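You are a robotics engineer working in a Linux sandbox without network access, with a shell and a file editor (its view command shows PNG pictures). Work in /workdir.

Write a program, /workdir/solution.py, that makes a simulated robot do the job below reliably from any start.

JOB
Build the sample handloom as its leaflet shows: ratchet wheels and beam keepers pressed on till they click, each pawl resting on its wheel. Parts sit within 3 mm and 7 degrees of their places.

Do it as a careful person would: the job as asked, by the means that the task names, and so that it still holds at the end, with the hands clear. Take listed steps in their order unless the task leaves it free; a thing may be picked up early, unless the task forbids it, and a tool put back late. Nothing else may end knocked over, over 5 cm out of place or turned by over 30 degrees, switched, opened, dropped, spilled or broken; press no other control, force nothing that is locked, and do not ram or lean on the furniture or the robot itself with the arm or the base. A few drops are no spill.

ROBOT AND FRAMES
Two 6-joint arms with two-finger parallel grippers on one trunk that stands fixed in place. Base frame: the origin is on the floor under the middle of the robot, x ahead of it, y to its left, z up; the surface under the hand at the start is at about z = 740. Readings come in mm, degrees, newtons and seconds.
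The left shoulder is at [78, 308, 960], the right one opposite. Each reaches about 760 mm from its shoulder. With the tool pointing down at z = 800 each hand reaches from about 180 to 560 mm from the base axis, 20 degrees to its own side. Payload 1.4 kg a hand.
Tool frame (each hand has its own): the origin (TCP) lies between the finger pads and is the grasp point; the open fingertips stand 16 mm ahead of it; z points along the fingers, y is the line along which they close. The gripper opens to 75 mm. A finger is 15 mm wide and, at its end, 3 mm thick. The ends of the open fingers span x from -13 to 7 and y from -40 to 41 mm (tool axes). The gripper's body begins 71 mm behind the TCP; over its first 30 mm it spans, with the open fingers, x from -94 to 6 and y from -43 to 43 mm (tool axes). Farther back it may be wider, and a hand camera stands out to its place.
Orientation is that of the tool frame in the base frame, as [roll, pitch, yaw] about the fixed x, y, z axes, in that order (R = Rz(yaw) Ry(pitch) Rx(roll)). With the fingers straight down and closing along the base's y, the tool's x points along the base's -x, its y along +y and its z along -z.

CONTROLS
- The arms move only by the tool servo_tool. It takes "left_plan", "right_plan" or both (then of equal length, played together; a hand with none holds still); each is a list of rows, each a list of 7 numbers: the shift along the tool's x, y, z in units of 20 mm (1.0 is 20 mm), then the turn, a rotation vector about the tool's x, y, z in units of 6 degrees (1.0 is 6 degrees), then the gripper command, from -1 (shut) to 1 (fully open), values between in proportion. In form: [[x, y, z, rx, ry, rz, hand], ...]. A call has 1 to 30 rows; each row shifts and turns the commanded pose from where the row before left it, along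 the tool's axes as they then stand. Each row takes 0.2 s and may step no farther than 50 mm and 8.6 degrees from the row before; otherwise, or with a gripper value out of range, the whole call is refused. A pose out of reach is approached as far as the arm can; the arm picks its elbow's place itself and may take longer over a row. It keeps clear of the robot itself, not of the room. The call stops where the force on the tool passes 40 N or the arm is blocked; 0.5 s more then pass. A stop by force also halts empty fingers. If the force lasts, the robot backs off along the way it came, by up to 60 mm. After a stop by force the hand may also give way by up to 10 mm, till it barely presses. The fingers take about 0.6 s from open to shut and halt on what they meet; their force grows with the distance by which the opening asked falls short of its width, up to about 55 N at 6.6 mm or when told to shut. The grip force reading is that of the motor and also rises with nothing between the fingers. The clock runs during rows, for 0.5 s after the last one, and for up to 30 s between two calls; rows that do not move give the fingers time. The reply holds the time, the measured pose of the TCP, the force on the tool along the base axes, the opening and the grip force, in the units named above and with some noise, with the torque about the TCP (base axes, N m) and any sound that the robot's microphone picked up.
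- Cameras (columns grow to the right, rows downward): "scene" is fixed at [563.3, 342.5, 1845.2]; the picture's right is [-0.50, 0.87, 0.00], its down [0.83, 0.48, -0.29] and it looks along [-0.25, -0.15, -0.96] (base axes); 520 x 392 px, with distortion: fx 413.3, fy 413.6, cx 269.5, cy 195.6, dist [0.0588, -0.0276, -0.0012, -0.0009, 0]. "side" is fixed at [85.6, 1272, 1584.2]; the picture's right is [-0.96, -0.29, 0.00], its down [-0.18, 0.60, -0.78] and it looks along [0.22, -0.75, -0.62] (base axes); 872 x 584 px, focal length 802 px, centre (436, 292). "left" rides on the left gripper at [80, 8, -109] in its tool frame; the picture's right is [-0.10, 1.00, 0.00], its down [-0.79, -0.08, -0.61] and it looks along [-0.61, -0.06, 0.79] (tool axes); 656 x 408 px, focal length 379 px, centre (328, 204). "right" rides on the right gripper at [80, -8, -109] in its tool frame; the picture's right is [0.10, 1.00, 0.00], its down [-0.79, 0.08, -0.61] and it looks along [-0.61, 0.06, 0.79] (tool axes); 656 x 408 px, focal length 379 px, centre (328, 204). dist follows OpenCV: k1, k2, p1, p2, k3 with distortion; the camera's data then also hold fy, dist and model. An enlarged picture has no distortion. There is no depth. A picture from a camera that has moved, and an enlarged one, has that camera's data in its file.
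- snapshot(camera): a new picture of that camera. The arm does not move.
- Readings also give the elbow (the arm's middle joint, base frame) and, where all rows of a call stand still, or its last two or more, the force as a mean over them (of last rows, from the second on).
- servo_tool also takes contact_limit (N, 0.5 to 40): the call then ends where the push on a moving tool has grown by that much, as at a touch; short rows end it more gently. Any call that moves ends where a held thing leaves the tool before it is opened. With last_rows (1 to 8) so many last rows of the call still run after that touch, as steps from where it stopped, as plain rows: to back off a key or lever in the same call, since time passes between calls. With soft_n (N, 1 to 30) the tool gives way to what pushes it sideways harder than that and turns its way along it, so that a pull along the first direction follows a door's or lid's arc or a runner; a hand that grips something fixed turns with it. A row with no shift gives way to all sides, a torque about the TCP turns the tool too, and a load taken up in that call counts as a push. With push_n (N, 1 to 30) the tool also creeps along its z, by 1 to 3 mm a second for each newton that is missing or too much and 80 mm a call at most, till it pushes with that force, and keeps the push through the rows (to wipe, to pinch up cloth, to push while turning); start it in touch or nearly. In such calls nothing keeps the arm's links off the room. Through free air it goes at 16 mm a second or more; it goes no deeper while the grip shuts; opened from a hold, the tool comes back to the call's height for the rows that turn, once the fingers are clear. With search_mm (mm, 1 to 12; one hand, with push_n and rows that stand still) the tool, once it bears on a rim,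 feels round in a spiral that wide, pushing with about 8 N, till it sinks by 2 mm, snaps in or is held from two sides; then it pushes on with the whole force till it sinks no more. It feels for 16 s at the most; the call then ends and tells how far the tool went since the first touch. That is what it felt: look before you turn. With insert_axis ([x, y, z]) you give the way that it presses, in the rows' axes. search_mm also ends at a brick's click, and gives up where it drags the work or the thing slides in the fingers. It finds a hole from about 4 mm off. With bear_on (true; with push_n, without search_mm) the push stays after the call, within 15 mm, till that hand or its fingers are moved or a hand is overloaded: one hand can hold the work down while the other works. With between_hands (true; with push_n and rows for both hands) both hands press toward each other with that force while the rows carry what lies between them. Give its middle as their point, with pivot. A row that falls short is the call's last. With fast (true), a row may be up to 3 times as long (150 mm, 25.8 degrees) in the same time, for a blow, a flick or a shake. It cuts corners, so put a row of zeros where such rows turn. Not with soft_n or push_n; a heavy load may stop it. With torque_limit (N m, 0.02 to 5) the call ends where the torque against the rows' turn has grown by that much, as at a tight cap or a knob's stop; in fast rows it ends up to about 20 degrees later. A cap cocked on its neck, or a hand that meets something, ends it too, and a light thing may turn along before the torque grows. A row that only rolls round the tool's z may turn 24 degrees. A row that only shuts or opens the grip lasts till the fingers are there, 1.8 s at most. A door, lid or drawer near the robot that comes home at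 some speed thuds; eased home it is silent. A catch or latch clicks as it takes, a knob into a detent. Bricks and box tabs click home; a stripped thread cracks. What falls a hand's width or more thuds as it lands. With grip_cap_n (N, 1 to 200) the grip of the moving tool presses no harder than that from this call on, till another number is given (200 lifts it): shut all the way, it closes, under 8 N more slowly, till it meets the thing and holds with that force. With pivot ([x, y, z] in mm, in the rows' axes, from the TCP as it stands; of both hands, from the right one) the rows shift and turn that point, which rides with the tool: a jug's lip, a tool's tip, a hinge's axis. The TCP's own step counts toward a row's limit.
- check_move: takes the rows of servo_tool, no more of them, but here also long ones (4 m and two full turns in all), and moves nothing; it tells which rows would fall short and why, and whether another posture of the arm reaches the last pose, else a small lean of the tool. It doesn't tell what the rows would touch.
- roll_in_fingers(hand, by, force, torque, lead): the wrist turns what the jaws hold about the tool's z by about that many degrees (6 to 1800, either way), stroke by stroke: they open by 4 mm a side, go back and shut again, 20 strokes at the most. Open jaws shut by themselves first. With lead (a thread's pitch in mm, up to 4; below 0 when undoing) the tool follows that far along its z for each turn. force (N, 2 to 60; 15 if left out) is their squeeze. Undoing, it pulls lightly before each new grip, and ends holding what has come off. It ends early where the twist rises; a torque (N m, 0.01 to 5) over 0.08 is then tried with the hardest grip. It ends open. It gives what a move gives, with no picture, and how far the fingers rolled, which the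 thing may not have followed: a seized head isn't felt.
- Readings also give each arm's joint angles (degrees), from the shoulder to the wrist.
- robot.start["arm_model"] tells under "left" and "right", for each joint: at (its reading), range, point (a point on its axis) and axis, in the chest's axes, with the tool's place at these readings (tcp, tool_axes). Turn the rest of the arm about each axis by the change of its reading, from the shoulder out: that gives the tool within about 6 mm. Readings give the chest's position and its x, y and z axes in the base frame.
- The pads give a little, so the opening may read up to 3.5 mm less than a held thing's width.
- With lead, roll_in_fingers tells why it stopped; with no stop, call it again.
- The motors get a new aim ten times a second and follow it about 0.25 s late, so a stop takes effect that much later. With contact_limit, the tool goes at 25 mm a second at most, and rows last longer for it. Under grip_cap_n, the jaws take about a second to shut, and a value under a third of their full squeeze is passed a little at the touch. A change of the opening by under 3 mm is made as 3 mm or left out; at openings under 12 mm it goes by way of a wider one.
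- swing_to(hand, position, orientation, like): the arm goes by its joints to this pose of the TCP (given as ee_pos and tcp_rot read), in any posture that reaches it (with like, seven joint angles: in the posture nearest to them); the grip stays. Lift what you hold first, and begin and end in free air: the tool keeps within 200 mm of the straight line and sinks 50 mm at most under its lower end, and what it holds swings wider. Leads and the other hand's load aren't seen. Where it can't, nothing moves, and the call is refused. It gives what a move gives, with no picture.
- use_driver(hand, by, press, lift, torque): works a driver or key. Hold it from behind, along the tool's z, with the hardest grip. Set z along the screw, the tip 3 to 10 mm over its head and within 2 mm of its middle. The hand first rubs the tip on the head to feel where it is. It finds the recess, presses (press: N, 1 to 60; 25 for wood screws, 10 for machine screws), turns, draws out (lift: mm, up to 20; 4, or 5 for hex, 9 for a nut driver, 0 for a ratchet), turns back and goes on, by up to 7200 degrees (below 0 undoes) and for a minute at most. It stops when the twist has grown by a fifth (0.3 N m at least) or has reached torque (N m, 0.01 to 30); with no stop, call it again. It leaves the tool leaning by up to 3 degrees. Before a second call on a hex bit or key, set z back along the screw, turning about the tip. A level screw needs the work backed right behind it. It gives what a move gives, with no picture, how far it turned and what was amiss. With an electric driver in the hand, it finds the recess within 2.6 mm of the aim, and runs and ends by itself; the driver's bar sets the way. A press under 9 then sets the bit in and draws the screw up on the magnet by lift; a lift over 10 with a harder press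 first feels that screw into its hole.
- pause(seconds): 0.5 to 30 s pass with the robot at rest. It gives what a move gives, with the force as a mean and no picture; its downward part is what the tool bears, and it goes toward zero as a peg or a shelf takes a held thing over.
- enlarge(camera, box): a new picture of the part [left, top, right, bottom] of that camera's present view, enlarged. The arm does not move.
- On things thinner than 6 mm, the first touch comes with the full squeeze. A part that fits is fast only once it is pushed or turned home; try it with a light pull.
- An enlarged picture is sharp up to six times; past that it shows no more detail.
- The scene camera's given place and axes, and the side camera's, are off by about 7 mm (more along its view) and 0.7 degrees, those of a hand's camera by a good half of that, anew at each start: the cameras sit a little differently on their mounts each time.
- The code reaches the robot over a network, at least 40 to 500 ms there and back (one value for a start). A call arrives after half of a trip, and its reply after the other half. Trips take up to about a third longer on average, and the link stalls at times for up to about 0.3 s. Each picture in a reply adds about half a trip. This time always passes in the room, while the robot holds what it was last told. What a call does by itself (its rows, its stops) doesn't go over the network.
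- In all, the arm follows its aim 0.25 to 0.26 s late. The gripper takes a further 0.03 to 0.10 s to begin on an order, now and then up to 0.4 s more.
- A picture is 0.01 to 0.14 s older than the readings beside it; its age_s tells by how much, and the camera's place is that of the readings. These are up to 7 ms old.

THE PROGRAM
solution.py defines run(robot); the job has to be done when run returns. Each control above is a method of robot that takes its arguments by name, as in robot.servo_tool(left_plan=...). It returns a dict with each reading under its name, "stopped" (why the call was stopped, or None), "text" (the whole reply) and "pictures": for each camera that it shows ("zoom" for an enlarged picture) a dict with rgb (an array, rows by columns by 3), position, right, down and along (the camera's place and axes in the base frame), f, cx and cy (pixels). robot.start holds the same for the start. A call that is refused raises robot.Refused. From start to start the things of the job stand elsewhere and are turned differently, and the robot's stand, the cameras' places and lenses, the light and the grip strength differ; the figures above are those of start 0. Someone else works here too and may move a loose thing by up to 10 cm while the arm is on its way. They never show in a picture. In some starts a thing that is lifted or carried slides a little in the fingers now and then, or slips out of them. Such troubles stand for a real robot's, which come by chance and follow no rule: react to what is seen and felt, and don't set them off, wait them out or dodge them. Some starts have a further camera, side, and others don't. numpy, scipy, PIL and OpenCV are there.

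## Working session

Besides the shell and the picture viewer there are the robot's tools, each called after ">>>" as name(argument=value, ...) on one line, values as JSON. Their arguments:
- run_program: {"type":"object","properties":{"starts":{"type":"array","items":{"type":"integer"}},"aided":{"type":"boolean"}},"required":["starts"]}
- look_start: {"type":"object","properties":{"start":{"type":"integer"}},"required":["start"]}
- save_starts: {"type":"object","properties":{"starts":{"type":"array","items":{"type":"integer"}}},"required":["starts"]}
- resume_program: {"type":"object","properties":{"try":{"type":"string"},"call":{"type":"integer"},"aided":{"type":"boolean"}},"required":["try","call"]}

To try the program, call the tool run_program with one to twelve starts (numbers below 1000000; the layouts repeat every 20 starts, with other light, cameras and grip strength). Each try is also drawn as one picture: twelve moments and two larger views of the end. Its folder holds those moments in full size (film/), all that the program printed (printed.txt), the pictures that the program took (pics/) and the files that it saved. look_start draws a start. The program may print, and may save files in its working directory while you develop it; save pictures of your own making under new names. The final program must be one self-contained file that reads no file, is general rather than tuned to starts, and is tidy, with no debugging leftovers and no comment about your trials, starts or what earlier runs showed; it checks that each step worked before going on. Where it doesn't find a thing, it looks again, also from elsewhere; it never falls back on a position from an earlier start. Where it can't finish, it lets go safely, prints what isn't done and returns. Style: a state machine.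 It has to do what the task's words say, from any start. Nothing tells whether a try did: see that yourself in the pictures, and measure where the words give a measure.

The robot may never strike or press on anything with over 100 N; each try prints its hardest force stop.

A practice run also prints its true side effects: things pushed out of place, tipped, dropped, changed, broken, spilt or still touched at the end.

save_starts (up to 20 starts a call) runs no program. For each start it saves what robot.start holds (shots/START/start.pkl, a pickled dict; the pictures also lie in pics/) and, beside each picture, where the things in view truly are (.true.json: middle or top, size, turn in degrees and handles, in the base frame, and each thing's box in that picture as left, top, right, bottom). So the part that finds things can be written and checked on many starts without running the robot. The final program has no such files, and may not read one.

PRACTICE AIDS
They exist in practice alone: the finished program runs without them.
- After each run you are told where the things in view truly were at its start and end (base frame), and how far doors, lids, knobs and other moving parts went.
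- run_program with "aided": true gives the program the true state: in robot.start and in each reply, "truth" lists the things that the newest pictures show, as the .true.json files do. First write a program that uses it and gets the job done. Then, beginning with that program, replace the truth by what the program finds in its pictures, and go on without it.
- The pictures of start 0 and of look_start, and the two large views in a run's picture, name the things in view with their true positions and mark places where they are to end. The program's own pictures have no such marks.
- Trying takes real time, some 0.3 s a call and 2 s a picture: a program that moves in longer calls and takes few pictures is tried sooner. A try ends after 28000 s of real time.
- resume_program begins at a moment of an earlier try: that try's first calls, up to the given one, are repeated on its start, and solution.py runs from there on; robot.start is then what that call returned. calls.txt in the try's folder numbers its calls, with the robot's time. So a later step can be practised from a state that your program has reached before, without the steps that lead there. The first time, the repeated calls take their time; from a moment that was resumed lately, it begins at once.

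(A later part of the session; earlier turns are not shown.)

View /workdir/v/a.png

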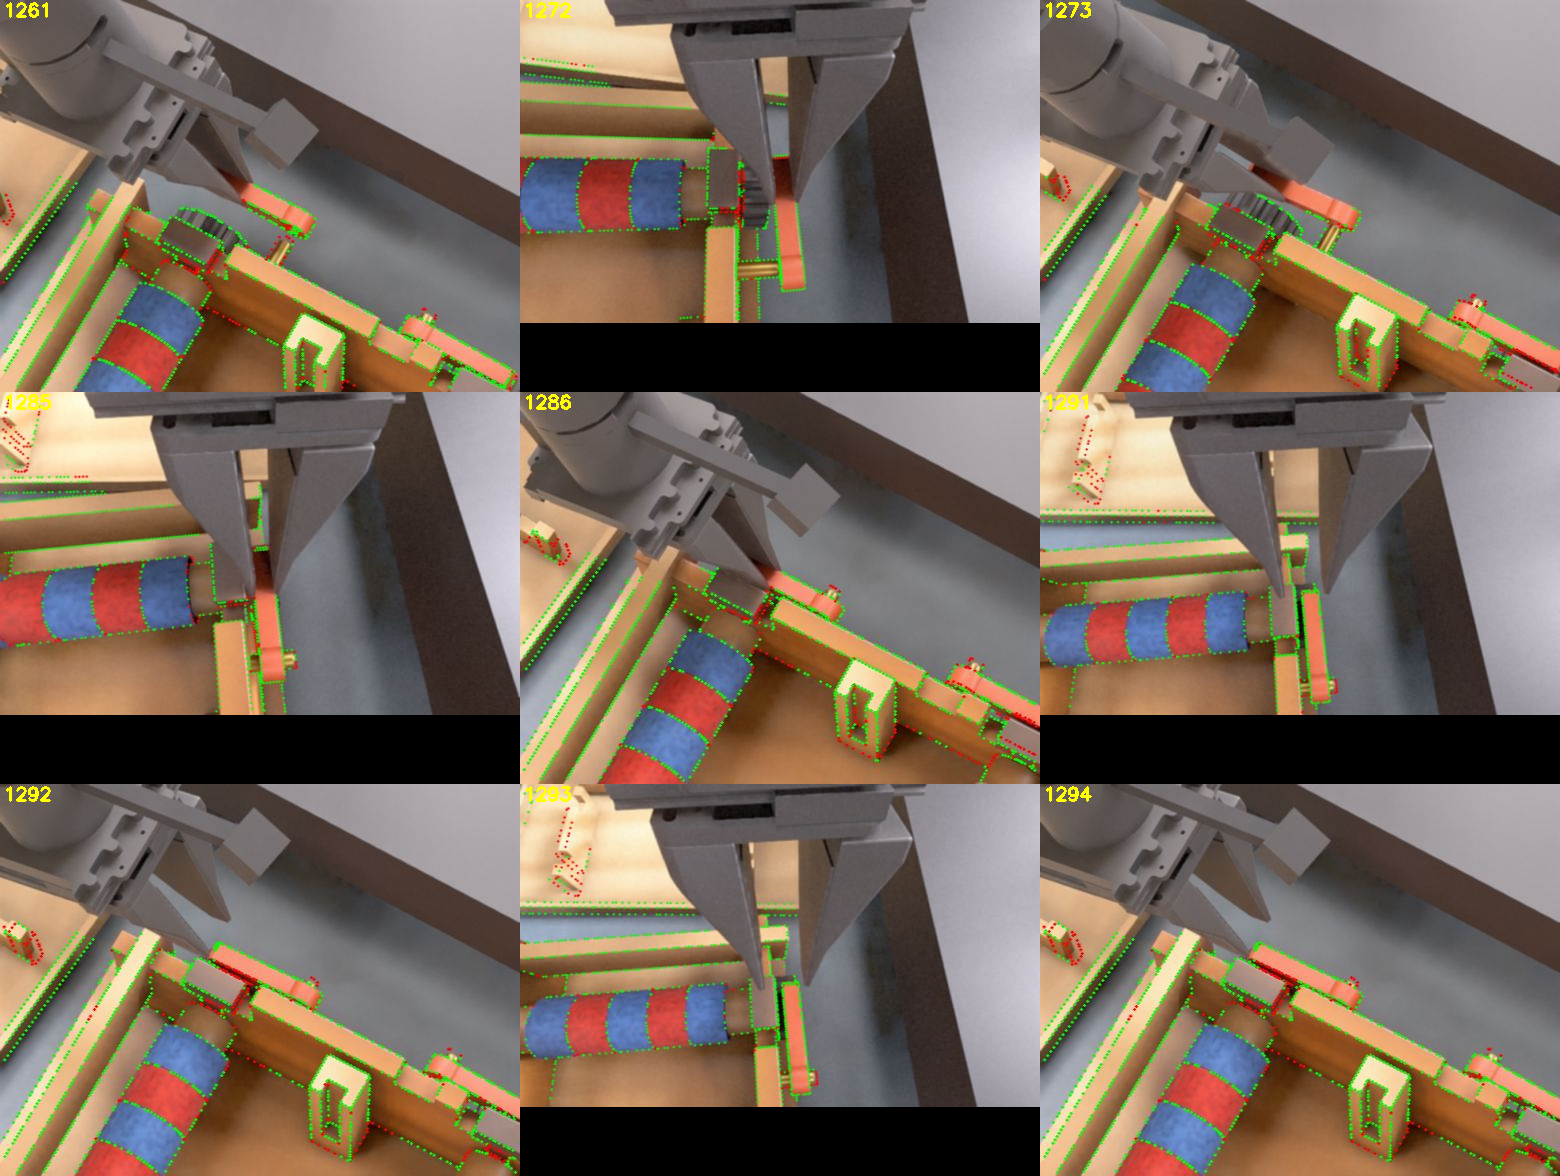

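```bash
cd /workdir && ls && wc -l src/*.py && cat src/0_head.py src/a_geom.py src/b_models.py
```

```text
dev
pics
runs
shots
solution.py
src
src_old4
start0
v
    11 src/0_head.py
   204 src/a_geom.py
   132 src/b_models.py
   332 src/c_vision.py
   235 src/d_arm.py
   116 src/e_plan.py
   325 src/f_loom.py
   313 src/g_world.py
   579 src/h_build.py
  2247 total
import contextlib
import functools
import itertools
import math

import cv2
import numpy as np
from scipy.optimize import least_squares
from scipy.spatial import ConvexHull
from scipy.spatial.transform import Rotation

# ---------------------------------------------------------------- geometry

X, Y, Z = np.eye(3)


def unit(v):
    v = np.asarray(v, float)
    return v / np.linalg.norm(v, axis=-1, keepdims=True)


def rot(vector):
    """Rotation matrix of a rotation vector in radians."""
    return cv2.Rodrigues(np.asarray(vector, float))[0]


def turn(axis, degrees):
    return rot(np.asarray(axis, float) * math.radians(degrees))


def turns(axis, degrees):
    """Rotation matrices about one axis, for many angles."""
    K, a = np.cross(np.eye(3), axis), np.radians(degrees)[..., None, None]
    return np.eye(3) + np.sin(a) * K + (1 - np.cos(a)) * (K @ K)


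def rotvec(R):
    return Rotation.from_matrix(R[..., :3, :3]).as_rotvec()


def angle(R):
    return math.degrees(math.acos(min(1.0, max(-1.0, (R[0, 0] + R[1, 1] + R[2, 2] - 1) / 2))))


def pose(p=(0, 0, 0), R=None):
    T = np.eye(4)
    T[:3, 3] = p
    if R is not None:
        T[:3, :3] = R
    return T


def flat(x, y, z, yaw=0.0):
    return pose((x, y, z), turn(Z, yaw))


def spun(axis, degrees):
    return pose(R=turn(axis, degrees))


def inv(T):
    return pose(-T[:3, :3].T @ T[:3, 3], T[:3, :3].T)


def apply(T, points):
    """Points as carried by a pose, or by each of a stack of poses."""
    moved = np.asarray(points, float) @ np.swapaxes(T[..., :3, :3], -1, -2)
    return moved + (T[:3, 3] if T.ndim == 2 else T[:, None, :3, 3])


def shifted(T, by):
    moved = T.copy()
    moved[..., :3, 3] += by
    return moved


def twist(step, pivot):
    """The motion that turns by step[3:] about pivot and shifts by step[:3]."""
    R = rot(step[3:])
    return pose(pivot - R @ pivot + step[:3], R)


def untwist(T, pivot):
    return np.r_[apply(T, pivot) - pivot, rotvec(T)]


def between(A, B, share):
    return pose(A[:3, 3] + share * (B[:3, 3] - A[:3, 3]),
                rot(share * rotvec(B[:3, :3] @ A[:3, :3].T)) @ A[:3, :3])


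def apart(A, B):
    """Distance in mm and angle in degrees between two poses."""
    return float(np.linalg.norm(A[:3, 3] - B[:3, 3])), angle(A[:3, :3].T @ B[:3, :3])


def line(A, B, step, degrees=3.0):
    """Poses on the straight way from A to B, without A."""
    distance, turned = apart(A, B)
    count = max(1, math.ceil(distance / step), math.ceil(turned / degrees))
    return np.array([between(A, B, (k + 1) / count) for k in range(count)])


def heading(T):
    return math.degrees(math.atan2(T[1, 0], T[0, 0]))


class Solid:
    """A convex piece: its planes (inside where n.p <= d), corners and edges, and whether these show."""

    def __init__(self, corners, colour, seen=True):
        hull = ConvexHull(corners)
        _, first = np.unique(hull.equations.round(4) + 0.0, axis=0, return_index=True)
        self.normals, self.offsets = hull.equations[first, :3], -hull.equations[first, 3]
        self.corners, self.colour, self.seen, self.round = hull.points[hull.vertices], colour, seen, None
        on = np.abs(self.corners @ self.normals.T - self.offsets) < 1e-2
        self.lines = [(self.corners[i], self.corners[j]) for i in range(len(on)) for j in range(i)
                      if (on[i] & on[j]).sum() > 1]


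def box(xs, ys, zs, colour, seen=True):
    return Solid([(x, y, z) for x in xs for y in ys for z in zs], colour, seen)


def ring(centre, axis, radius, count):
    """Points on a circle, and their tangents."""
    u, v = np.roll(axis, 1), np.roll(axis, 2)
    a = np.arange(count)[:, None] * 2 * math.pi / count
    return centre + radius * (np.cos(a) * u + np.sin(a) * v), np.cos(a) * v - np.sin(a) * u


def rod(centre, axis, span, radius, colour):
    ends = [np.asarray(centre, float) + axis * s for s in span]
    solid = Solid(np.vstack([ring(e, axis, radius, 12)[0] for e in ends]), colour, seen=False)
    solid.round = (ends, axis, radius)
    return solid


def along(a, b, spacing):
    """Points on a line, and their tangents."""
    count = max(1, int(round(np.linalg.norm(b - a) / spacing)))
    return a + (b - a) * (np.arange(count)[:, None] + 0.5) / count, np.tile(unit(b - a), (count, 1))


class Shape:
    """A union of convex solids, with points along the edges that a camera can see.

    holes and lines add edges, fringe is the doubtful zone round it in a picture, and berth the room
    that anything else must leave it."""

    def __init__(self, solids, holes=(), lines=(), spacing=2.0, fringe=-0.3, berth=0.0):
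        self.solids, self.spacing, self.fringe, self.berth = solids, spacing, fringe, berth
        self.normals = np.vstack([s.normals for s in solids])
        self.offsets = np.concatenate([s.offsets for s in solids])
        self.starts = np.cumsum([0] + [len(s.offsets) for s in solids[:-1]])
        self.corners = np.vstack([s.corners for s in solids])
        self.low, self.high = self.corners.min(0), self.corners.max(0)
        self.middle, self.reach = (self.low + self.high) / 2, np.linalg.norm(self.high - self.low) / 2
        rims = [(e, s.round[1], s.round[2]) for s in solids if s.round for e in s.round[0]]
        marks = [along(a, b, spacing) for s in solids if s.seen for a, b in s.lines]
        marks += [ring(c, axis, r, max(16, int(6.3 * r / spacing))) for c, axis, r in rims]
        points, tangents = (np.vstack([m[k] for m in marks] + [np.zeros((0, 3))]) for k in (0, 1))
        keep = self.creased(points, tangents)
        marks = [(points[keep], tangents[keep])] + [ring(np.array(c, float), axis, r, 24) for c, axis, r in holes]
        marks += [along(np.array(a), np.array(b), spacing) for a, b in lines]
        self.points, self.tangents = (np.vstack([m[k] for m in marks]) for k in (0, 1))

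    def probes(self):
        """Points on its corners and edges, to feel for collisions with."""
        spread = []
        for solid in self.solids:
            spacing = max(np.linalg.norm(np.ptp(solid.corners, axis=0)) / 9, 4.5)
            spread += [solid.corners] + [along(a, b, spacing)[0] for a, b in solid.lines
                                         if np.linalg.norm(b - a) > 1.4 * spacing]
        points = np.vstack(spread)
        points = points[np.unique(points // 1.5, axis=0, return_index=True)[1]]
        return points[self.depth(points) > -0.2]

    def depth(self, points):
        """About how far each point lies outside the shape; below zero inside."""
        return np.maximum.reduceat(points @ self.normals.T - self.offsets, self.starts, axis=1).min(1)

    def creased(self, points, tangents):
        """Tells the true edges from seams between solids that lie flush."""
        u = unit(np.cross(tangents, [0.31, 0.53, 0.79]))
        v = np.cross(tangents, u)
        inside = sum(self.depth(points + 0.3 * (math.cos(a) * u + math.sin(a) * v)) < 0
                     for a in np.arange(16) * math.pi / 8 + 0.01)
        return (np.abs(inside - 8) > 1) & (inside < 15)

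    def outline(self, eye):
        """Edge points and tangents as seen from eye, with the flanks of round solids."""
        marks = [(self.points, self.tangents)]
        for (a, b), axis, radius in (s.round for s in self.solids if s.round):
            out = eye - a - axis * ((eye - a) @ axis)
            far = np.linalg.norm(out)
            if far > 1.5 * radius:
                for side in (-1, 1):
                    off = radius / far * (out * radius / far
                                          + side * np.cross(axis, out) * math.sqrt(1 - (radius / far) ** 2))
                    marks.append(along(a + off, b + off, self.spacing))
        return np.vstack([m[0] for m in marks]), np.vstack([m[1] for m in marks])

    def hit(self, eye, rays, grow=0.0):
        """Where along each ray the shape is first met (inf if never), and on which solid."""
        slope = (rays @ self.normals.T).astype(np.float32)
        slope[np.abs(slope) < 1e-7] = 1e-7
        at = (self.offsets + grow - self.normals @ eye).astype(np.float32) / slope
        enter = np.maximum.reduceat(np.where(slope < 0, at, -np.inf), self.starts, axis=1)
        leave = np.minimum.reduceat(np.where(slope > 0, at, np.inf), self.starts, axis=1)
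        enter = np.where((enter < leave) & (leave > 0), enter, np.inf)
        return enter.min(1), enter.argmin(1)


# ---------------------------------------------------------------- the kit

TABLE = 740.0
ANY, WOOD, TAN, SIDE, BROWN, GREY, RED, YELLOW, WHITE, BLUE, CRIMSON, METAL = range(12)


def tint(green, blue, slant, long, narrow):
    """A colour as an ellipse in the plane of log(G/R) and log(B/R)."""
    way = unit([slant, 1.0])
    return [green, blue, way[0] / long, way[1] / long, way[1] / narrow, -way[0] / narrow]


PALETTE = np.array([
    [0] * 6, tint(-0.38, -0.88, 0.42, 0.42, 0.10), tint(-0.29, -0.70, 0.42, 0.38, 0.10),
    tint(-0.54, -1.25, 0.28, 0.70, 0.15), tint(-0.24, -0.38, 0.45, 0.36, 0.13),
    tint(-0.04, -0.08, 0.45, 0.30, 0.12), tint(-0.92, -1.35, 0.55, 0.50, 0.18),
    tint(-0.28, -2.10, 0.03, 0.90, 0.20), tint(-0.09, -0.22, 0.50, 0.28, 0.10),
    tint(0.35, 0.85, 0.55, 0.45, 0.14), tint(-1.30, -1.45, 0.70, 0.55, 0.22), [0] * 6])
SHADES = {WHITE: 1, GREY: -1, BROWN: -1}

ORIGIN = (0, 0, 0)


def mirrored(make):
    return [make(s) for s in (-1, 1)]


def base_shape():
    """The origin is the middle of the top; x runs along the grooves."""
    deep = (-14, 0)
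    solids = [box((-160, 160), (-105, 105), (-22, -14), WOOD), box((-160, 160), (-53.5, 53.5), deep, WOOD)]
    for s in (-1, 1):
        solids += [box((-160, 160), (s * 91.5, s * 105), deep, WOOD), box((-160, 160), (s * 74.5, s * 78.5), deep, WOOD)]
        solids += mirrored(lambda t: box((t * 145.5, t * 160), (s * 78.5, s * 91.5), deep, WOOD))
        solids += mirrored(lambda t: box((t * 12.5, t * 160), (s * 53.5, s * 74.5), deep, WOOD))
    return Shape(solids)


def comb(xs, half, lows, highs, colour):
    return [box(xs[i:i + 2], (-half, half), zs, colour) for i, zs in enumerate(zip(lows, highs))]


def side_shape(pinned):
    xs = [-145, -133.6, -122.4, -91.6, -78.4, -60, -46.5, -23.5, 60, 78.4, 91.6, 122.4, 133.6, 145]
    tops = [80, 62, 80, 48.6, 80, 105, 97, 105, 80, 48.6, 80, 62, 80]
    pins = mirrored(lambda s: rod((s * 42, 0, 88), Y, (-26, -6), 3.9, METAL)) if pinned else []
    return Shape(comb(xs, 6, [0] * 13, tops, SIDE) + pins)


def beam_shape(yarn):
    """x runs from the steel stub to the knob."""
    core = [((-110, -94.8), 4, METAL), ((-94.8, 92.6), 6, WOOD), ((-77.5, 77.5), 15, WOOD), ((92.6, 107.6), 16.9, WOOD)]
    return Shape([rod(ORIGIN, X, *piece) for piece in core + yarn])


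def wheel_shape():
    """Its flanks mirror whatever is near, so only the toothed rims of its faces are looked for."""
    rim = [turn(Z, 22.5 * k + a) @ (r, 0, 0) for k in range(16) for a, r in ((-8, 20), (-2.5, 22), (2.5, 22), (8, 20))]
    body = Solid([turn(Z, 22.5 * k) @ (21, 0, z) for k in range(16) for z in (-6.9, 6.9)], METAL, seen=False)
    face = Solid([turn(Z, 45 * k) @ (16, 0, z) for k in range(8) for z in (-7, 7)], GREY, seen=False)
    lines = [(a + z * Z, b + z * Z) for a, b in zip(rim, rim[1:] + rim[:1]) for z in (-7, 7)]
    return Shape([body, face], mirrored(lambda s: ((0, 0, 7 * s), Z, 4.6)), lines, spacing=1.5)


def pawl_shape():
    """The origin is the middle of the hole; x runs to the tip."""
    shank = Solid([(x, s * y, z) for x, y in ((4, 7.5), (52, 4.8), (54.7, 0)) for s in (-1, 1) for z in (-5, 5)], RED)
    return Shape([rod(ORIGIN, Z, (-5, 5), 9, RED), shank], holes=mirrored(lambda s: ((0, 0, 5 * s), Z, 4.3)), spacing=1.5)


def tray_solids(ys):
    rim = (5.5, 15.5)
    return ([box((-160, 160), ys, (0, 5.5), TAN), box((-160, 160), (ys[0], ys[0] + 5), rim, TAN),
             box((-160, 160), (ys[1] - 5, ys[1]), rim, TAN)]
            + mirrored(lambda s: box((s * 155, s * 160), (ys[0] + 5, ys[1] - 5), rim, TAN)))


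def frame_tray_shape():
    solids = tray_solids((-250.5, 35.5))
    for s in (-1, 1):
        solids += [box((s * 37, s * 53), ys, (5.5, 23), TAN)
                   for ys in ((-197, -191.5), (-180.5, -149.5), (-138.5, -107.5), (-96.5, -50.5), (-37.5, -6.5), (6.5, 20))]
        solids += [box((s * 105.5, s * 139), (-229, -191), (5.5, 27), TAN)]
    return Shape(solids, spacing=3)


def fittings_tray_shape():
    solids = tray_solids((-128, 148)) + [box((-125, 125), (-111.3, -85), (5.5, 26.5), TAN)]
    for ys in ((28, 41.5), (54.5, 105.5), (118.5, 131)):
        solids += mirrored(lambda s: box((s * 81, s * 89), ys, (5.5, 37.5), TAN))
    return Shape(solids, spacing=3)


SHAPES = {
    'table': Shape([box((-200, 1200), (-900, 1200), (-30, 0), ANY, seen=False)]),
    'leaflet': Shape([Solid([(x, y, z) for x, z in ((0, 0), (150, 258), (190, 0)) for y in (-210, 210)], WHITE)],
                     spacing=6, berth=12),
    'base': base_shape(),
    'frame tray': frame_tray_shape(),
    'fittings tray': fittings_tray_shape(),
    'plain side': side_shape(False),
    'pinned side': side_shape(True),
    'rail': Shape(comb([-103, -92, -78, 78, 92, 103], 5, [0, 18, 0, 18, 0], [44] * 5, WOOD)),
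    'post': Shape([box((-12, 12), (-10, 10), (0, 37.5), WOOD), box((-12, 12), (-10, 2), (37.5, 110), WOOD)]
                  + mirrored(lambda s: box((s * 5.6, s * 12), (2, 10), (37.5, 110), WOOD))),
    'heddle': Shape([box((-61.5, 61.5), (-5, 5), zs, BROWN) for zs in ((0, 12.5), (77.3, 90))]
                    + mirrored(lambda s: box((s * 52, s * 61.5), (-5, 5), (12.5, 77.3), BROWN))
                    + [box((-55, 55), (-1, 1), (5, 85), METAL, seen=False)]),
    'cloth beam': beam_shape([((-60, 60), 17, WHITE)]),
    'warp beam': beam_shape([((24 * k - 60, 24 * k - 36), 20, (BLUE, CRIMSON)[k % 2]) for k in range(5)]),
    'shuttle': Shape([box((-100, 100), (-10.8, 10.8), (-5, 5), WOOD),
                      Solid([(s * x, t * y, u * z) for x, y, z in ((53.5, 10.8, 6.5), (50.5, 13.5, 6.5), (50.5, 10.8, 9.5))
                             for s in (-1, 1) for t in (-1, 1) for u in (-1, 1)], YELLOW)]),
    'wheel': wheel_shape(),
    'pawl': pawl_shape(),
    'keeper': Shape([box((-15, 15), (-7.5, 7.5), (0, 12), BROWN), box((-6, 6), (-6, 6), (-17, 0), BROWN)], spacing=1.0),
}

# The heights at which parts can rest on the things that hold them.
FLOORS = {'base': 0.0, 'frame tray': 5.5, 'fittings tray': 5.5}

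# Where the parts are packed, in the frame of their tray.
PACKING = {
    'frame tray': [('plain side', flat(0, 0, 9)), ('pinned side', flat(0, -44, 9)), ('rail', flat(0, -102, 9)),
                   ('rail', flat(0, -144, 9)), ('heddle', flat(0, -186, 9)),
                   ('post', flat(-122, -210, 9, 90)), ('post', flat(122, -210, 9, 90))],
    'fittings tray': [('cloth beam', flat(0, 112, 32)), ('warp beam', flat(0, 48, 32)), ('shuttle', flat(0, 0, 15.5))]
    + [('wheel', flat(x, -50, 13)) for x in (-115, -45)] + [('pawl', flat(x, -50, 11)) for x in (8, 86)]
    + [('keeper', flat(x, -98, 27)) for x in (-105, -35, 35, 105)],
}
```

```bash
cd /workdir && cat src/c_vision.py
```

```text
# ---------------------------------------------------------------- seeing

class Thing:
    """A shape with a pose in the base frame; holder is the tray or base that it rests on."""

    def __init__(self, name, shape, T, holder=None):
        self.name, self.shape, self.T, self.holder = name, shape, T, holder


class View:
    """A picture with the pose T of its camera (x right, y down, z ahead)."""

    def __init__(self, picture, T):
        self.T, self.f = T, picture['f']
        self.centre = np.array([picture['cx'], picture['cy']]) - 0.5
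        self.rgb = cv2.GaussianBlur(picture['rgb'].astype(np.float32), (0, 0), 0.7)
        self.size = np.array(self.rgb.shape[1::-1])

    @property
    def eye(self):
        return self.T[:3, 3]

    def project(self, points):
        local = (np.asarray(points, float) - self.eye) @ self.T[:3, :3]
        return self.centre + self.f * local[..., :2] / np.maximum(local[..., 2:], 1.0), local[..., 2]

    def rays(self, pixels):
        flat_part = (np.asarray(pixels, float) - self.centre) / self.f
        return np.concatenate([flat_part, np.ones_like(flat_part[..., :1])], -1) @ self.T[:3, :3].T

    def on_level(self, pixels, z):
        rays = self.rays(pixels)
        return self.eye + rays * (z - self.eye[2]) / rays[..., 2:]

    def shows(self, pixels, border=3):
        return ((pixels > border) & (pixels < self.size - 1 - border)).all(-1)

    def sample(self, pixels):
        return cv2.remap(self.rgb, pixels.astype(np.float32), None, cv2.INTER_LINEAR,
                         borderMode=cv2.BORDER_REPLICATE)


def cast(eye, rays, things, grow=lambda thing: 0.0):
    """For each ray: where it first meets one of the things, and the colour there."""
    nearest, colours = np.full(len(rays), np.inf), np.zeros(len(rays), int)
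    ways = unit(rays)
    for thing in things:
        R = thing.T[:3, :3]
        local_eye = (eye - thing.T[:3, 3]) @ R
        to_middle = R @ (thing.shape.middle - local_eye)
        near = np.flatnonzero(to_middle @ to_middle - (ways @ to_middle) ** 2 < (thing.shape.reach + 3) ** 2)
        if len(near):
            at, solid = thing.shape.hit(local_eye, rays[near] @ R, grow(thing))
            closer = (at < nearest[near]) & (at > 0)
            nearest[near[closer]] = at[closer]
            colours[near[closer]] = np.array([s.colour for s in thing.shape.solids])[solid[closer]]
    return nearest, colours


def chroma(rgb):
    """Hue and saturation as two numbers that shadows hardly change."""
    logs = np.log(rgb + 6.0)
    return logs[..., 1:] - logs[..., :1]


def likeness(rgb, colour):
    """From 0 to 1: how well rgb fits a colour of the palette."""
    model = PALETTE[colour]
    off = chroma(rgb) - model[..., :2]
    first = (off * model[..., 2:4]).sum(-1)
    second = (off * model[..., 4:6]).sum(-1)
    return np.exp(-0.5 * (first ** 2 + second ** 2))


def vote(rgb, colour):
    """The likeness of each pixel of a picture to a colour; a pale or a dark one must stand out as such, too."""
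    light = np.log((rgb.mean(2) + 5) / (np.median(rgb.mean(2)) + 5))
    return likeness(rgb, colour) * (np.clip(4 * SHADES[colour] * light - 0.6, 0, 1) if colour in SHADES else 1)


class Freedom:
    """An uncertain motion of some things and views; each column of basis is one sigma of it."""

    def __init__(self, members, pivot, shift, tilt, axes=np.eye(3)):
        self.members, self.pivot = list(members), np.array(pivot, float)
        sigmas = np.r_[np.broadcast_to(shift, 3), np.radians(np.broadcast_to(tilt, 3))]
        self.basis = (np.kron(np.eye(2), axes) * sigmas)[:, sigmas > 0]

    def move(self, amounts):
        motion = twist(self.basis @ amounts, self.pivot)
        for member in self.members:
            member.T = motion @ member.T

    def speeds(self, points):
        """How each point moves with each column: points by 3 by columns."""
        arms = (points - self.pivot)[:, None, :]
        return (self.basis[:3].T + np.cross(self.basis[3:].T, arms)).transpose(0, 2, 1)


class Marks:
    """Points on the edges of one thing that a view shows, and the edges found across them."""

    PEAKS = 6

    def __init__(self, view, thing, scene, most):
        self.view, self.thing, self.scene = view, thing, scene
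        points, tangents = thing.shape.outline(apply(inv(thing.T), view.eye))
        points, tangents = apply(thing.T, points), tangents @ thing.T[:3, :3].T
        pixels, depth = view.project(points)
        ahead = view.project(points + 0.1 * tangents)[0] - pixels
        pace = np.linalg.norm(ahead, axis=1) * 10 * thing.shape.spacing
        keep = np.flatnonzero((depth > 40) & view.shows(pixels) & (pace > 0.25 * thing.shape.spacing * view.f / depth))
        keep = keep[(keep * 0.618034) % 1 < pace[keep] / 4]
        keep = keep[(keep * 0.414214) % 1 < 3 * most / max(len(keep), 1)]
        first = cast(view.eye, points[keep] - view.eye, scene, lambda t: -0.1 if t is thing else t.shape.fringe)[0]
        keep = keep[first > 1 - 1.0 / depth[keep]]
        keep = keep[(keep * 0.732051) % 1 < most / max(len(keep), 1)]
        self.points, self.pixels, self.depth = points[keep], pixels[keep], depth[keep]
        self.tangent = unit(ahead[keep]) if len(keep) else ahead[keep]
        self.normal = self.tangent[:, ::-1] * [-1, 1]
        self.noise = np.hypot(0.6, 0.2 * view.f / self.depth)

    def pull(self):
        """Pixels across the edge for each mm that a point moves."""
        back = -(self.normal * (self.pixels - self.view.centre)).sum(1, keepdims=True)
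        return np.hstack([self.normal * self.view.f, back]) / self.depth[:, None] @ self.view.T[:3, :3].T

    def slopes(self, freedoms):
        pull, columns = self.pull(), []
        for freedom in freedoms:
            sign = (self.thing in freedom.members) - (self.view in freedom.members)
            columns.append(sign * np.einsum('ni,nik->nk', pull, freedom.speeds(self.points)))
        return np.hstack(columns)

    def search(self, reach):
        """Finds the likeliest edges up to reach pixels to either side of each point."""
        view, reach = self.view, int(reach) + 4
        steps = np.arange(-reach, reach + 1)
        line = self.pixels[:, None] + steps[:, None] * self.normal[:, None]
        rgb = sum(view.sample(line + k * self.tangent[:, None]) for k in (-3, -1, 1, 3)) / 4
        change = np.linalg.norm(rgb[:, 2:] - rgb[:, :-2], axis=2)
        strength = (change / (rgb[:, 1:-1].mean(2) + 30))[:, 2:-2]
        left, middle, right = change[:, 1:-3], change[:, 2:-2], change[:, 3:-1]
        weight = strength ** 2 / (strength ** 2 + 0.07 ** 2) * (0.7 + 0.3 * np.minimum(strength / 0.4, 1))
        weight *= (middle > left) & (middle >= right) & view.shows(line[:, 3:-3])
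        self.sides = [cast(view.eye, view.rays(self.pixels + k * self.normal), self.scene)[1] for k in (-2.5, 2.5)]
        for colours, beside in zip(self.sides, (rgb[:, :-6], rgb[:, 6:])):
            weight *= 0.12 + 0.88 * likeness(beside, colours[:, None])
        offset = steps[3:-3] + 0.5 * (left - right) / np.minimum(left - 2 * middle + right, -1e-3)
        best = np.argsort(-weight * (1.3 - np.abs(steps[3:-3]) / reach), axis=1)[:, :self.PEAKS]
        self.offsets, self.weights = (np.take_along_axis(a, best, 1) for a in (offset, weight))


class Fit:
    """Moves the freedoms till the things' edges lie on the edges in the views.

    scene holds everything that may hide an edge; support tells afterwards, for each thing, the share
    of its edge points that found an edge, and count how many of them were in view."""

    ALIKE = 5.0

    def __init__(self, views, things, scene, freedoms, starts=48, most=260):
        self.freedoms = freedoms
        self.cuts = np.cumsum([0] + [f.basis.shape[1] for f in freedoms])
        self.amounts, self.spread = np.zeros(self.cuts[-1]), np.eye(self.cuts[-1])
        self.support, self.count, self.score = dict.fromkeys(things, 0.0), dict.fromkeys(things, 0), 0.0
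        for scale, tries in ((1.0, starts), (0.25, starts // 4), (0.0, 0)):
            self.marks = [m for m in (Marks(v, t, scene, most) for v in views for t in things) if len(m.points)]
            if self.marks:
                self.settle(scale, tries + 1)

    def settle(self, scale, tries):
        slopes = [m.slopes(self.freedoms) for m in self.marks]
        for marks, J in zip(self.marks, slopes):
            doubt = np.percentile(np.linalg.norm(J, axis=1), 85)
            marks.search(np.clip(3 * scale * doubt + 4 * marks.noise.mean(), 5, 110))
        J = np.vstack(slopes)
        offsets, weights, noise = (np.concatenate([getattr(m, a) for m in self.marks]).astype(np.float32)
                                   for a in ('offsets', 'weights', 'noise'))
        doubt = scale * np.linalg.norm(J, axis=1)

        def match(steps, width):
            miss = offsets - (steps @ J.T).astype(np.float32)[:, :, None]
            near = weights * np.exp(-0.5 * np.minimum((miss / width[:, None].astype(np.float32)) ** 2, 50))
            total = near.sum(2)
            merit = np.log1p(near.max(2) / 0.15).sum(1) / self.ALIKE - 0.5 * ((self.amounts + steps) ** 2).sum(1)
            return (near * miss).sum(2) / (total + 1e-9), total / (total + 0.15), merit

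        steps = np.random.default_rng(0).normal(size=(8 * tries, J.shape[1])) * scale
        steps = steps[np.argsort(-match(steps, noise + 0.3 * doubt)[2])[:tries]]
        steps[0] = 0
        for stage, share in enumerate((0.35, 0.25, 0.18, 0.12, 0.08, 0.05, 0.03, 0.015, 0, 0, 0)):
            width = 1.3 * noise + share * doubt
            miss, trust, merit = match(steps, width)
            if stage in (4, 7):
                best = np.argsort(-merit)[:max(1, len(steps) // 2)]
                steps, miss, trust = steps[best], miss[best], trust[best]
            weighted = (trust / (self.ALIKE * (0.7 * width) ** 2))[:, None, :] * J.T
            firm = weighted @ J + np.eye(J.shape[1])
            steps = steps + np.linalg.solve(firm, weighted @ miss[:, :, None] - (self.amounts + steps)[:, :, None])[..., 0]
        miss, trust, merit = match(steps, 1.3 * noise)
        best = merit.argmax()
        self.amounts, self.spread, self.score = self.amounts + steps[best], np.linalg.inv(firm[best]), merit[best]
        for freedom, amounts in zip(self.freedoms, np.split(steps[best], self.cuts[1:-1])):
            freedom.move(amounts)
        cuts = np.cumsum([len(m.points) for m in self.marks])[:-1]
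        for marks, misses, trusts in zip(self.marks, np.split(miss[best], cuts), np.split(trust[best], cuts)):
            marks.miss, marks.trust = misses, trusts
        for thing in self.support:
            found = np.concatenate([m.trust > 0.55 for m in self.marks if m.thing is thing] + [[]])
            self.support[thing], self.count[thing] = found.sum() / max(len(found), 1), len(found)

    def share(self, things):
        """The support of some things together."""
        return sum(self.support[t] * self.count[t] for t in things) / max(sum(self.count[t] for t in things), 1)

    def doubt(self, thing, other, point):
        """Covariance of where a point of thing lies against other."""
        speeds = np.hstack([((thing in f.members) - (other in f.members)) * f.speeds(np.array([point]))[0]
                            for f in self.freedoms])
        return speeds @ self.spread @ speeds.T


def stencil(group, T, eye, level, cell, half):
    """The colours of a group of shapes at the pose T, as the eye sees them against a level, round T."""
    labels = np.zeros((2 * half + 1, 2 * half + 1), np.uint8)
    solids = [(apply(T @ local, s.corners), s.colour) for shape, local in group for s in shape.solids]
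    for corners, colour in sorted(solids, key=lambda s: s[0][:, 2].max()):
        cells = ((eye + (corners - eye) * (level - eye[2]) / (corners[:, 2:] - eye[2]) - T[:3, 3])[:, :2] / cell + half)
        cv2.fillConvexPoly(labels, cv2.convexHull((cells * 8).astype(np.int32)), int(colour), shift=3)
    return labels


def hunt(view, group, screens, centre, span, cell, yaws, count):
    """Scores and poses of the likeliest places, by its colours, of a group of shapes that stands level.

    It is sought up to span from centre in x and y, wherever the screens don't hide the view."""
    corners = np.vstack([apply(local, shape.corners) for shape, local in group])
    half = int(1.25 * np.linalg.norm(corners, axis=1).max() / cell) + 4
    level = centre[2] + corners[:, 2].mean()
    steps = [cell * np.arange(-n, n + 1) for n in (np.array(span) / cell).astype(int) + half]
    points = np.stack(np.broadcast_arrays(centre[0] + steps[0], centre[1] + steps[1][:, None], level), -1)
    pixels, depth = view.project(points)
    seen = view.shows(pixels) & (depth > 40)
    seen[seen] = cast(view.eye, points[seen] - view.eye, screens, lambda t: max(t.shape.fringe, 0))[0] > 1
    rgb = view.sample(pixels)
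    colours = {s.colour for shape, _ in group for s in shape.solids} - {ANY, METAL}
    votes = {c: ((vote(rgb, c) - 0.4) * seen).astype(np.float32) for c in colours}
    found = []
    for yaw in yaws:
        labels = stencil(group, flat(*centre, yaw), view.eye, level, cell, half)
        rim = cv2.dilate(labels, np.ones((3, 3), np.uint8), iterations=3) * (labels == 0)
        score, total = 0.0, 0.0
        for colour in colours:
            for sign, cells in ((1, labels == colour), (-2, rim == colour)):
                if cells.any():
                    kernel = cells.astype(np.float32) * np.float32(sign / math.sqrt(cells.sum()))
                    score, total = score + cv2.matchTemplate(votes[colour], kernel, cv2.TM_CCORR), total + np.abs(kernel).sum()
        peaks = np.argwhere(score >= cv2.dilate(score, np.ones((7, 7), np.uint8)))
        for i, j in peaks[np.argsort(-score[tuple(peaks.T)])[:count]]:
            found.append((2 * score[i, j] / total, flat(*points[i + half, j + half, :2], centre[2], yaw)))
    best = []
    for score, T in sorted(found, key=lambda f: -f[0]):
        if len(best) < count and all(apart(T, other)[0] > 6 * cell or apart(T, other)[1] > 40 for _, other in best):
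            best.append((score, T))
    return best


class Clues:
    """What a view shows that the known things don't account for, as maps on a grid of cell pixels:
    one for the edges of each direction, and one for each colour."""

    WAYS, UNSEEN = 12, 0.25

    def __init__(self, view, known, shape, centre):
        self.view, self.shape, self.centre = view, shape, centre
        self.pixel, depth = view.project(centre)
        self.scale = view.f / depth
        self.cell = cell = max(2, round(self.scale * shape.reach / 45))
        x, y = (cv2.Sobel(view.rgb, cv2.CV_32F, k, 1 - k, scale=0.25) for k in (1, 0))
        cosine, sine = (x * x - y * y).sum(2), 2 * (x * y).sum(2)
        sharp = np.clip((np.hypot(cosine, sine) ** 0.5 / (view.rgb.mean(2) + 30) - 0.06) / 0.1, 0, 1)
        ways = np.arctan2(sine, cosine)
        for marks in (Marks(view, thing, known, 9999) for thing in known):
            for ends in (marks.pixels[:, None] + marks.tangent[:, None] * [[-3], [3]]).round().astype(np.int32):
                cv2.line(sharp, *ends.tolist(), self.UNSEEN / 2, 5)
        near = np.ones((2 * cell + 1, 2 * cell + 1), np.uint8)
        maps = [cv2.dilate(sharp * np.clip(4 * np.cos(ways - 2 * math.pi * k / self.WAYS) - 2.6, 0, 1), near)[::cell, ::cell]
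                for k in range(self.WAYS)]
        maps += [vote(view.rgb[::cell, ::cell], colour) for colour in range(len(PALETTE))]
        pixels = np.dstack(np.meshgrid(*[np.arange(0, n, cell) for n in view.size]))
        screens = [t for t in known if t.name not in FLOORS and t.name != 'table']
        hidden = np.isfinite(cast(view.eye, view.rays(pixels.reshape(-1, 2)), screens, lambda t: t.shape.fringe)[0])
        self.maps = np.where(hidden.reshape(pixels.shape[:2]), self.UNSEEN, maps).astype(np.float32)

    def pattern(self, T):
        """The maps and the cells in which the shape shows at the pose T, each with its weight."""
        view, shape, eye = self.view, self.shape, apply(inv(T), self.view.eye)
        points, tangents = shape.outline(eye)
        rng = np.random.default_rng(0)
        some = rng.permutation(len(points))[:150]
        some = some[shape.hit(eye, points[some] - eye, -0.1)[0] > 0.997]
        rims = view.project(apply(T, points[some]))[0]
        dx, dy = (view.project(apply(T, points[some] + tangents[some]))[0] - rims).T
        ways = (np.arctan2(dx, -dy) * self.WAYS / math.pi).round().astype(int) % self.WAYS
        inner = rng.uniform(shape.low, shape.high, (60, 3))
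        at, solids = shape.hit(eye, inner - eye, -1.0)
        colours = np.array([s.colour for s in shape.solids])[solids]
        keep = np.isfinite(at) & (colours != METAL)
        cells = np.vstack([rims, view.project(apply(T, inner[keep]))[0]]) / self.cell
        weights = np.r_[np.full(len(ways), 0.65 / max(len(ways), 1)), np.full(keep.sum(), 0.35 / max(keep.sum(), 1))]
        return np.r_[ways, self.WAYS + colours[keep]], cells.round().astype(int), weights.astype(np.float32)

    def match(self, attitudes, span):
        """For each attitude of the shape: its best score up to span mm from the centre, and the ray to its middle there."""
        reach, extent = (int(size * self.scale / self.cell) + 1 for size in (span, 2 * self.shape.reach))
        edge = reach + extent + int(np.abs(self.pixel - np.clip(self.pixel, 0, self.view.size)).max() / self.cell) + 2
        maps, scores, shifts = np.pad(self.maps, [(0, 0), (edge, edge), (edge, edge)]), [], []
        for R in attitudes:
            ks, cells, weights = self.pattern(pose(self.centre - R @ self.shape.middle, R))
            score = sum(weight * maps[k, i:i + 2 * reach + 1, j:j + 2 * reach + 1]
                        for k, (j, i), weight in zip(ks, cells + edge - reach, weights))
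            scores.append(score.max())
            shifts.append(np.unravel_index(score.argmax(), score.shape)[::-1])
        return np.array(scores), unit(self.view.rays(self.pixel + (np.array(shifts) - reach) * self.cell))


def crossing(eyes, rays):
    """Where each pair of rays from two eyes comes closest, and by how many mm the rays miss each other."""
    across = np.eye(3) - np.einsum('kni,knj->knij', rays, rays)
    points = np.linalg.solve(across.sum(0), np.einsum('knij,kj->ni', across, eyes)[..., None])[..., 0]
    return points, np.abs(unit(np.cross(*rays)) @ (eyes[0] - eyes[1]))
```

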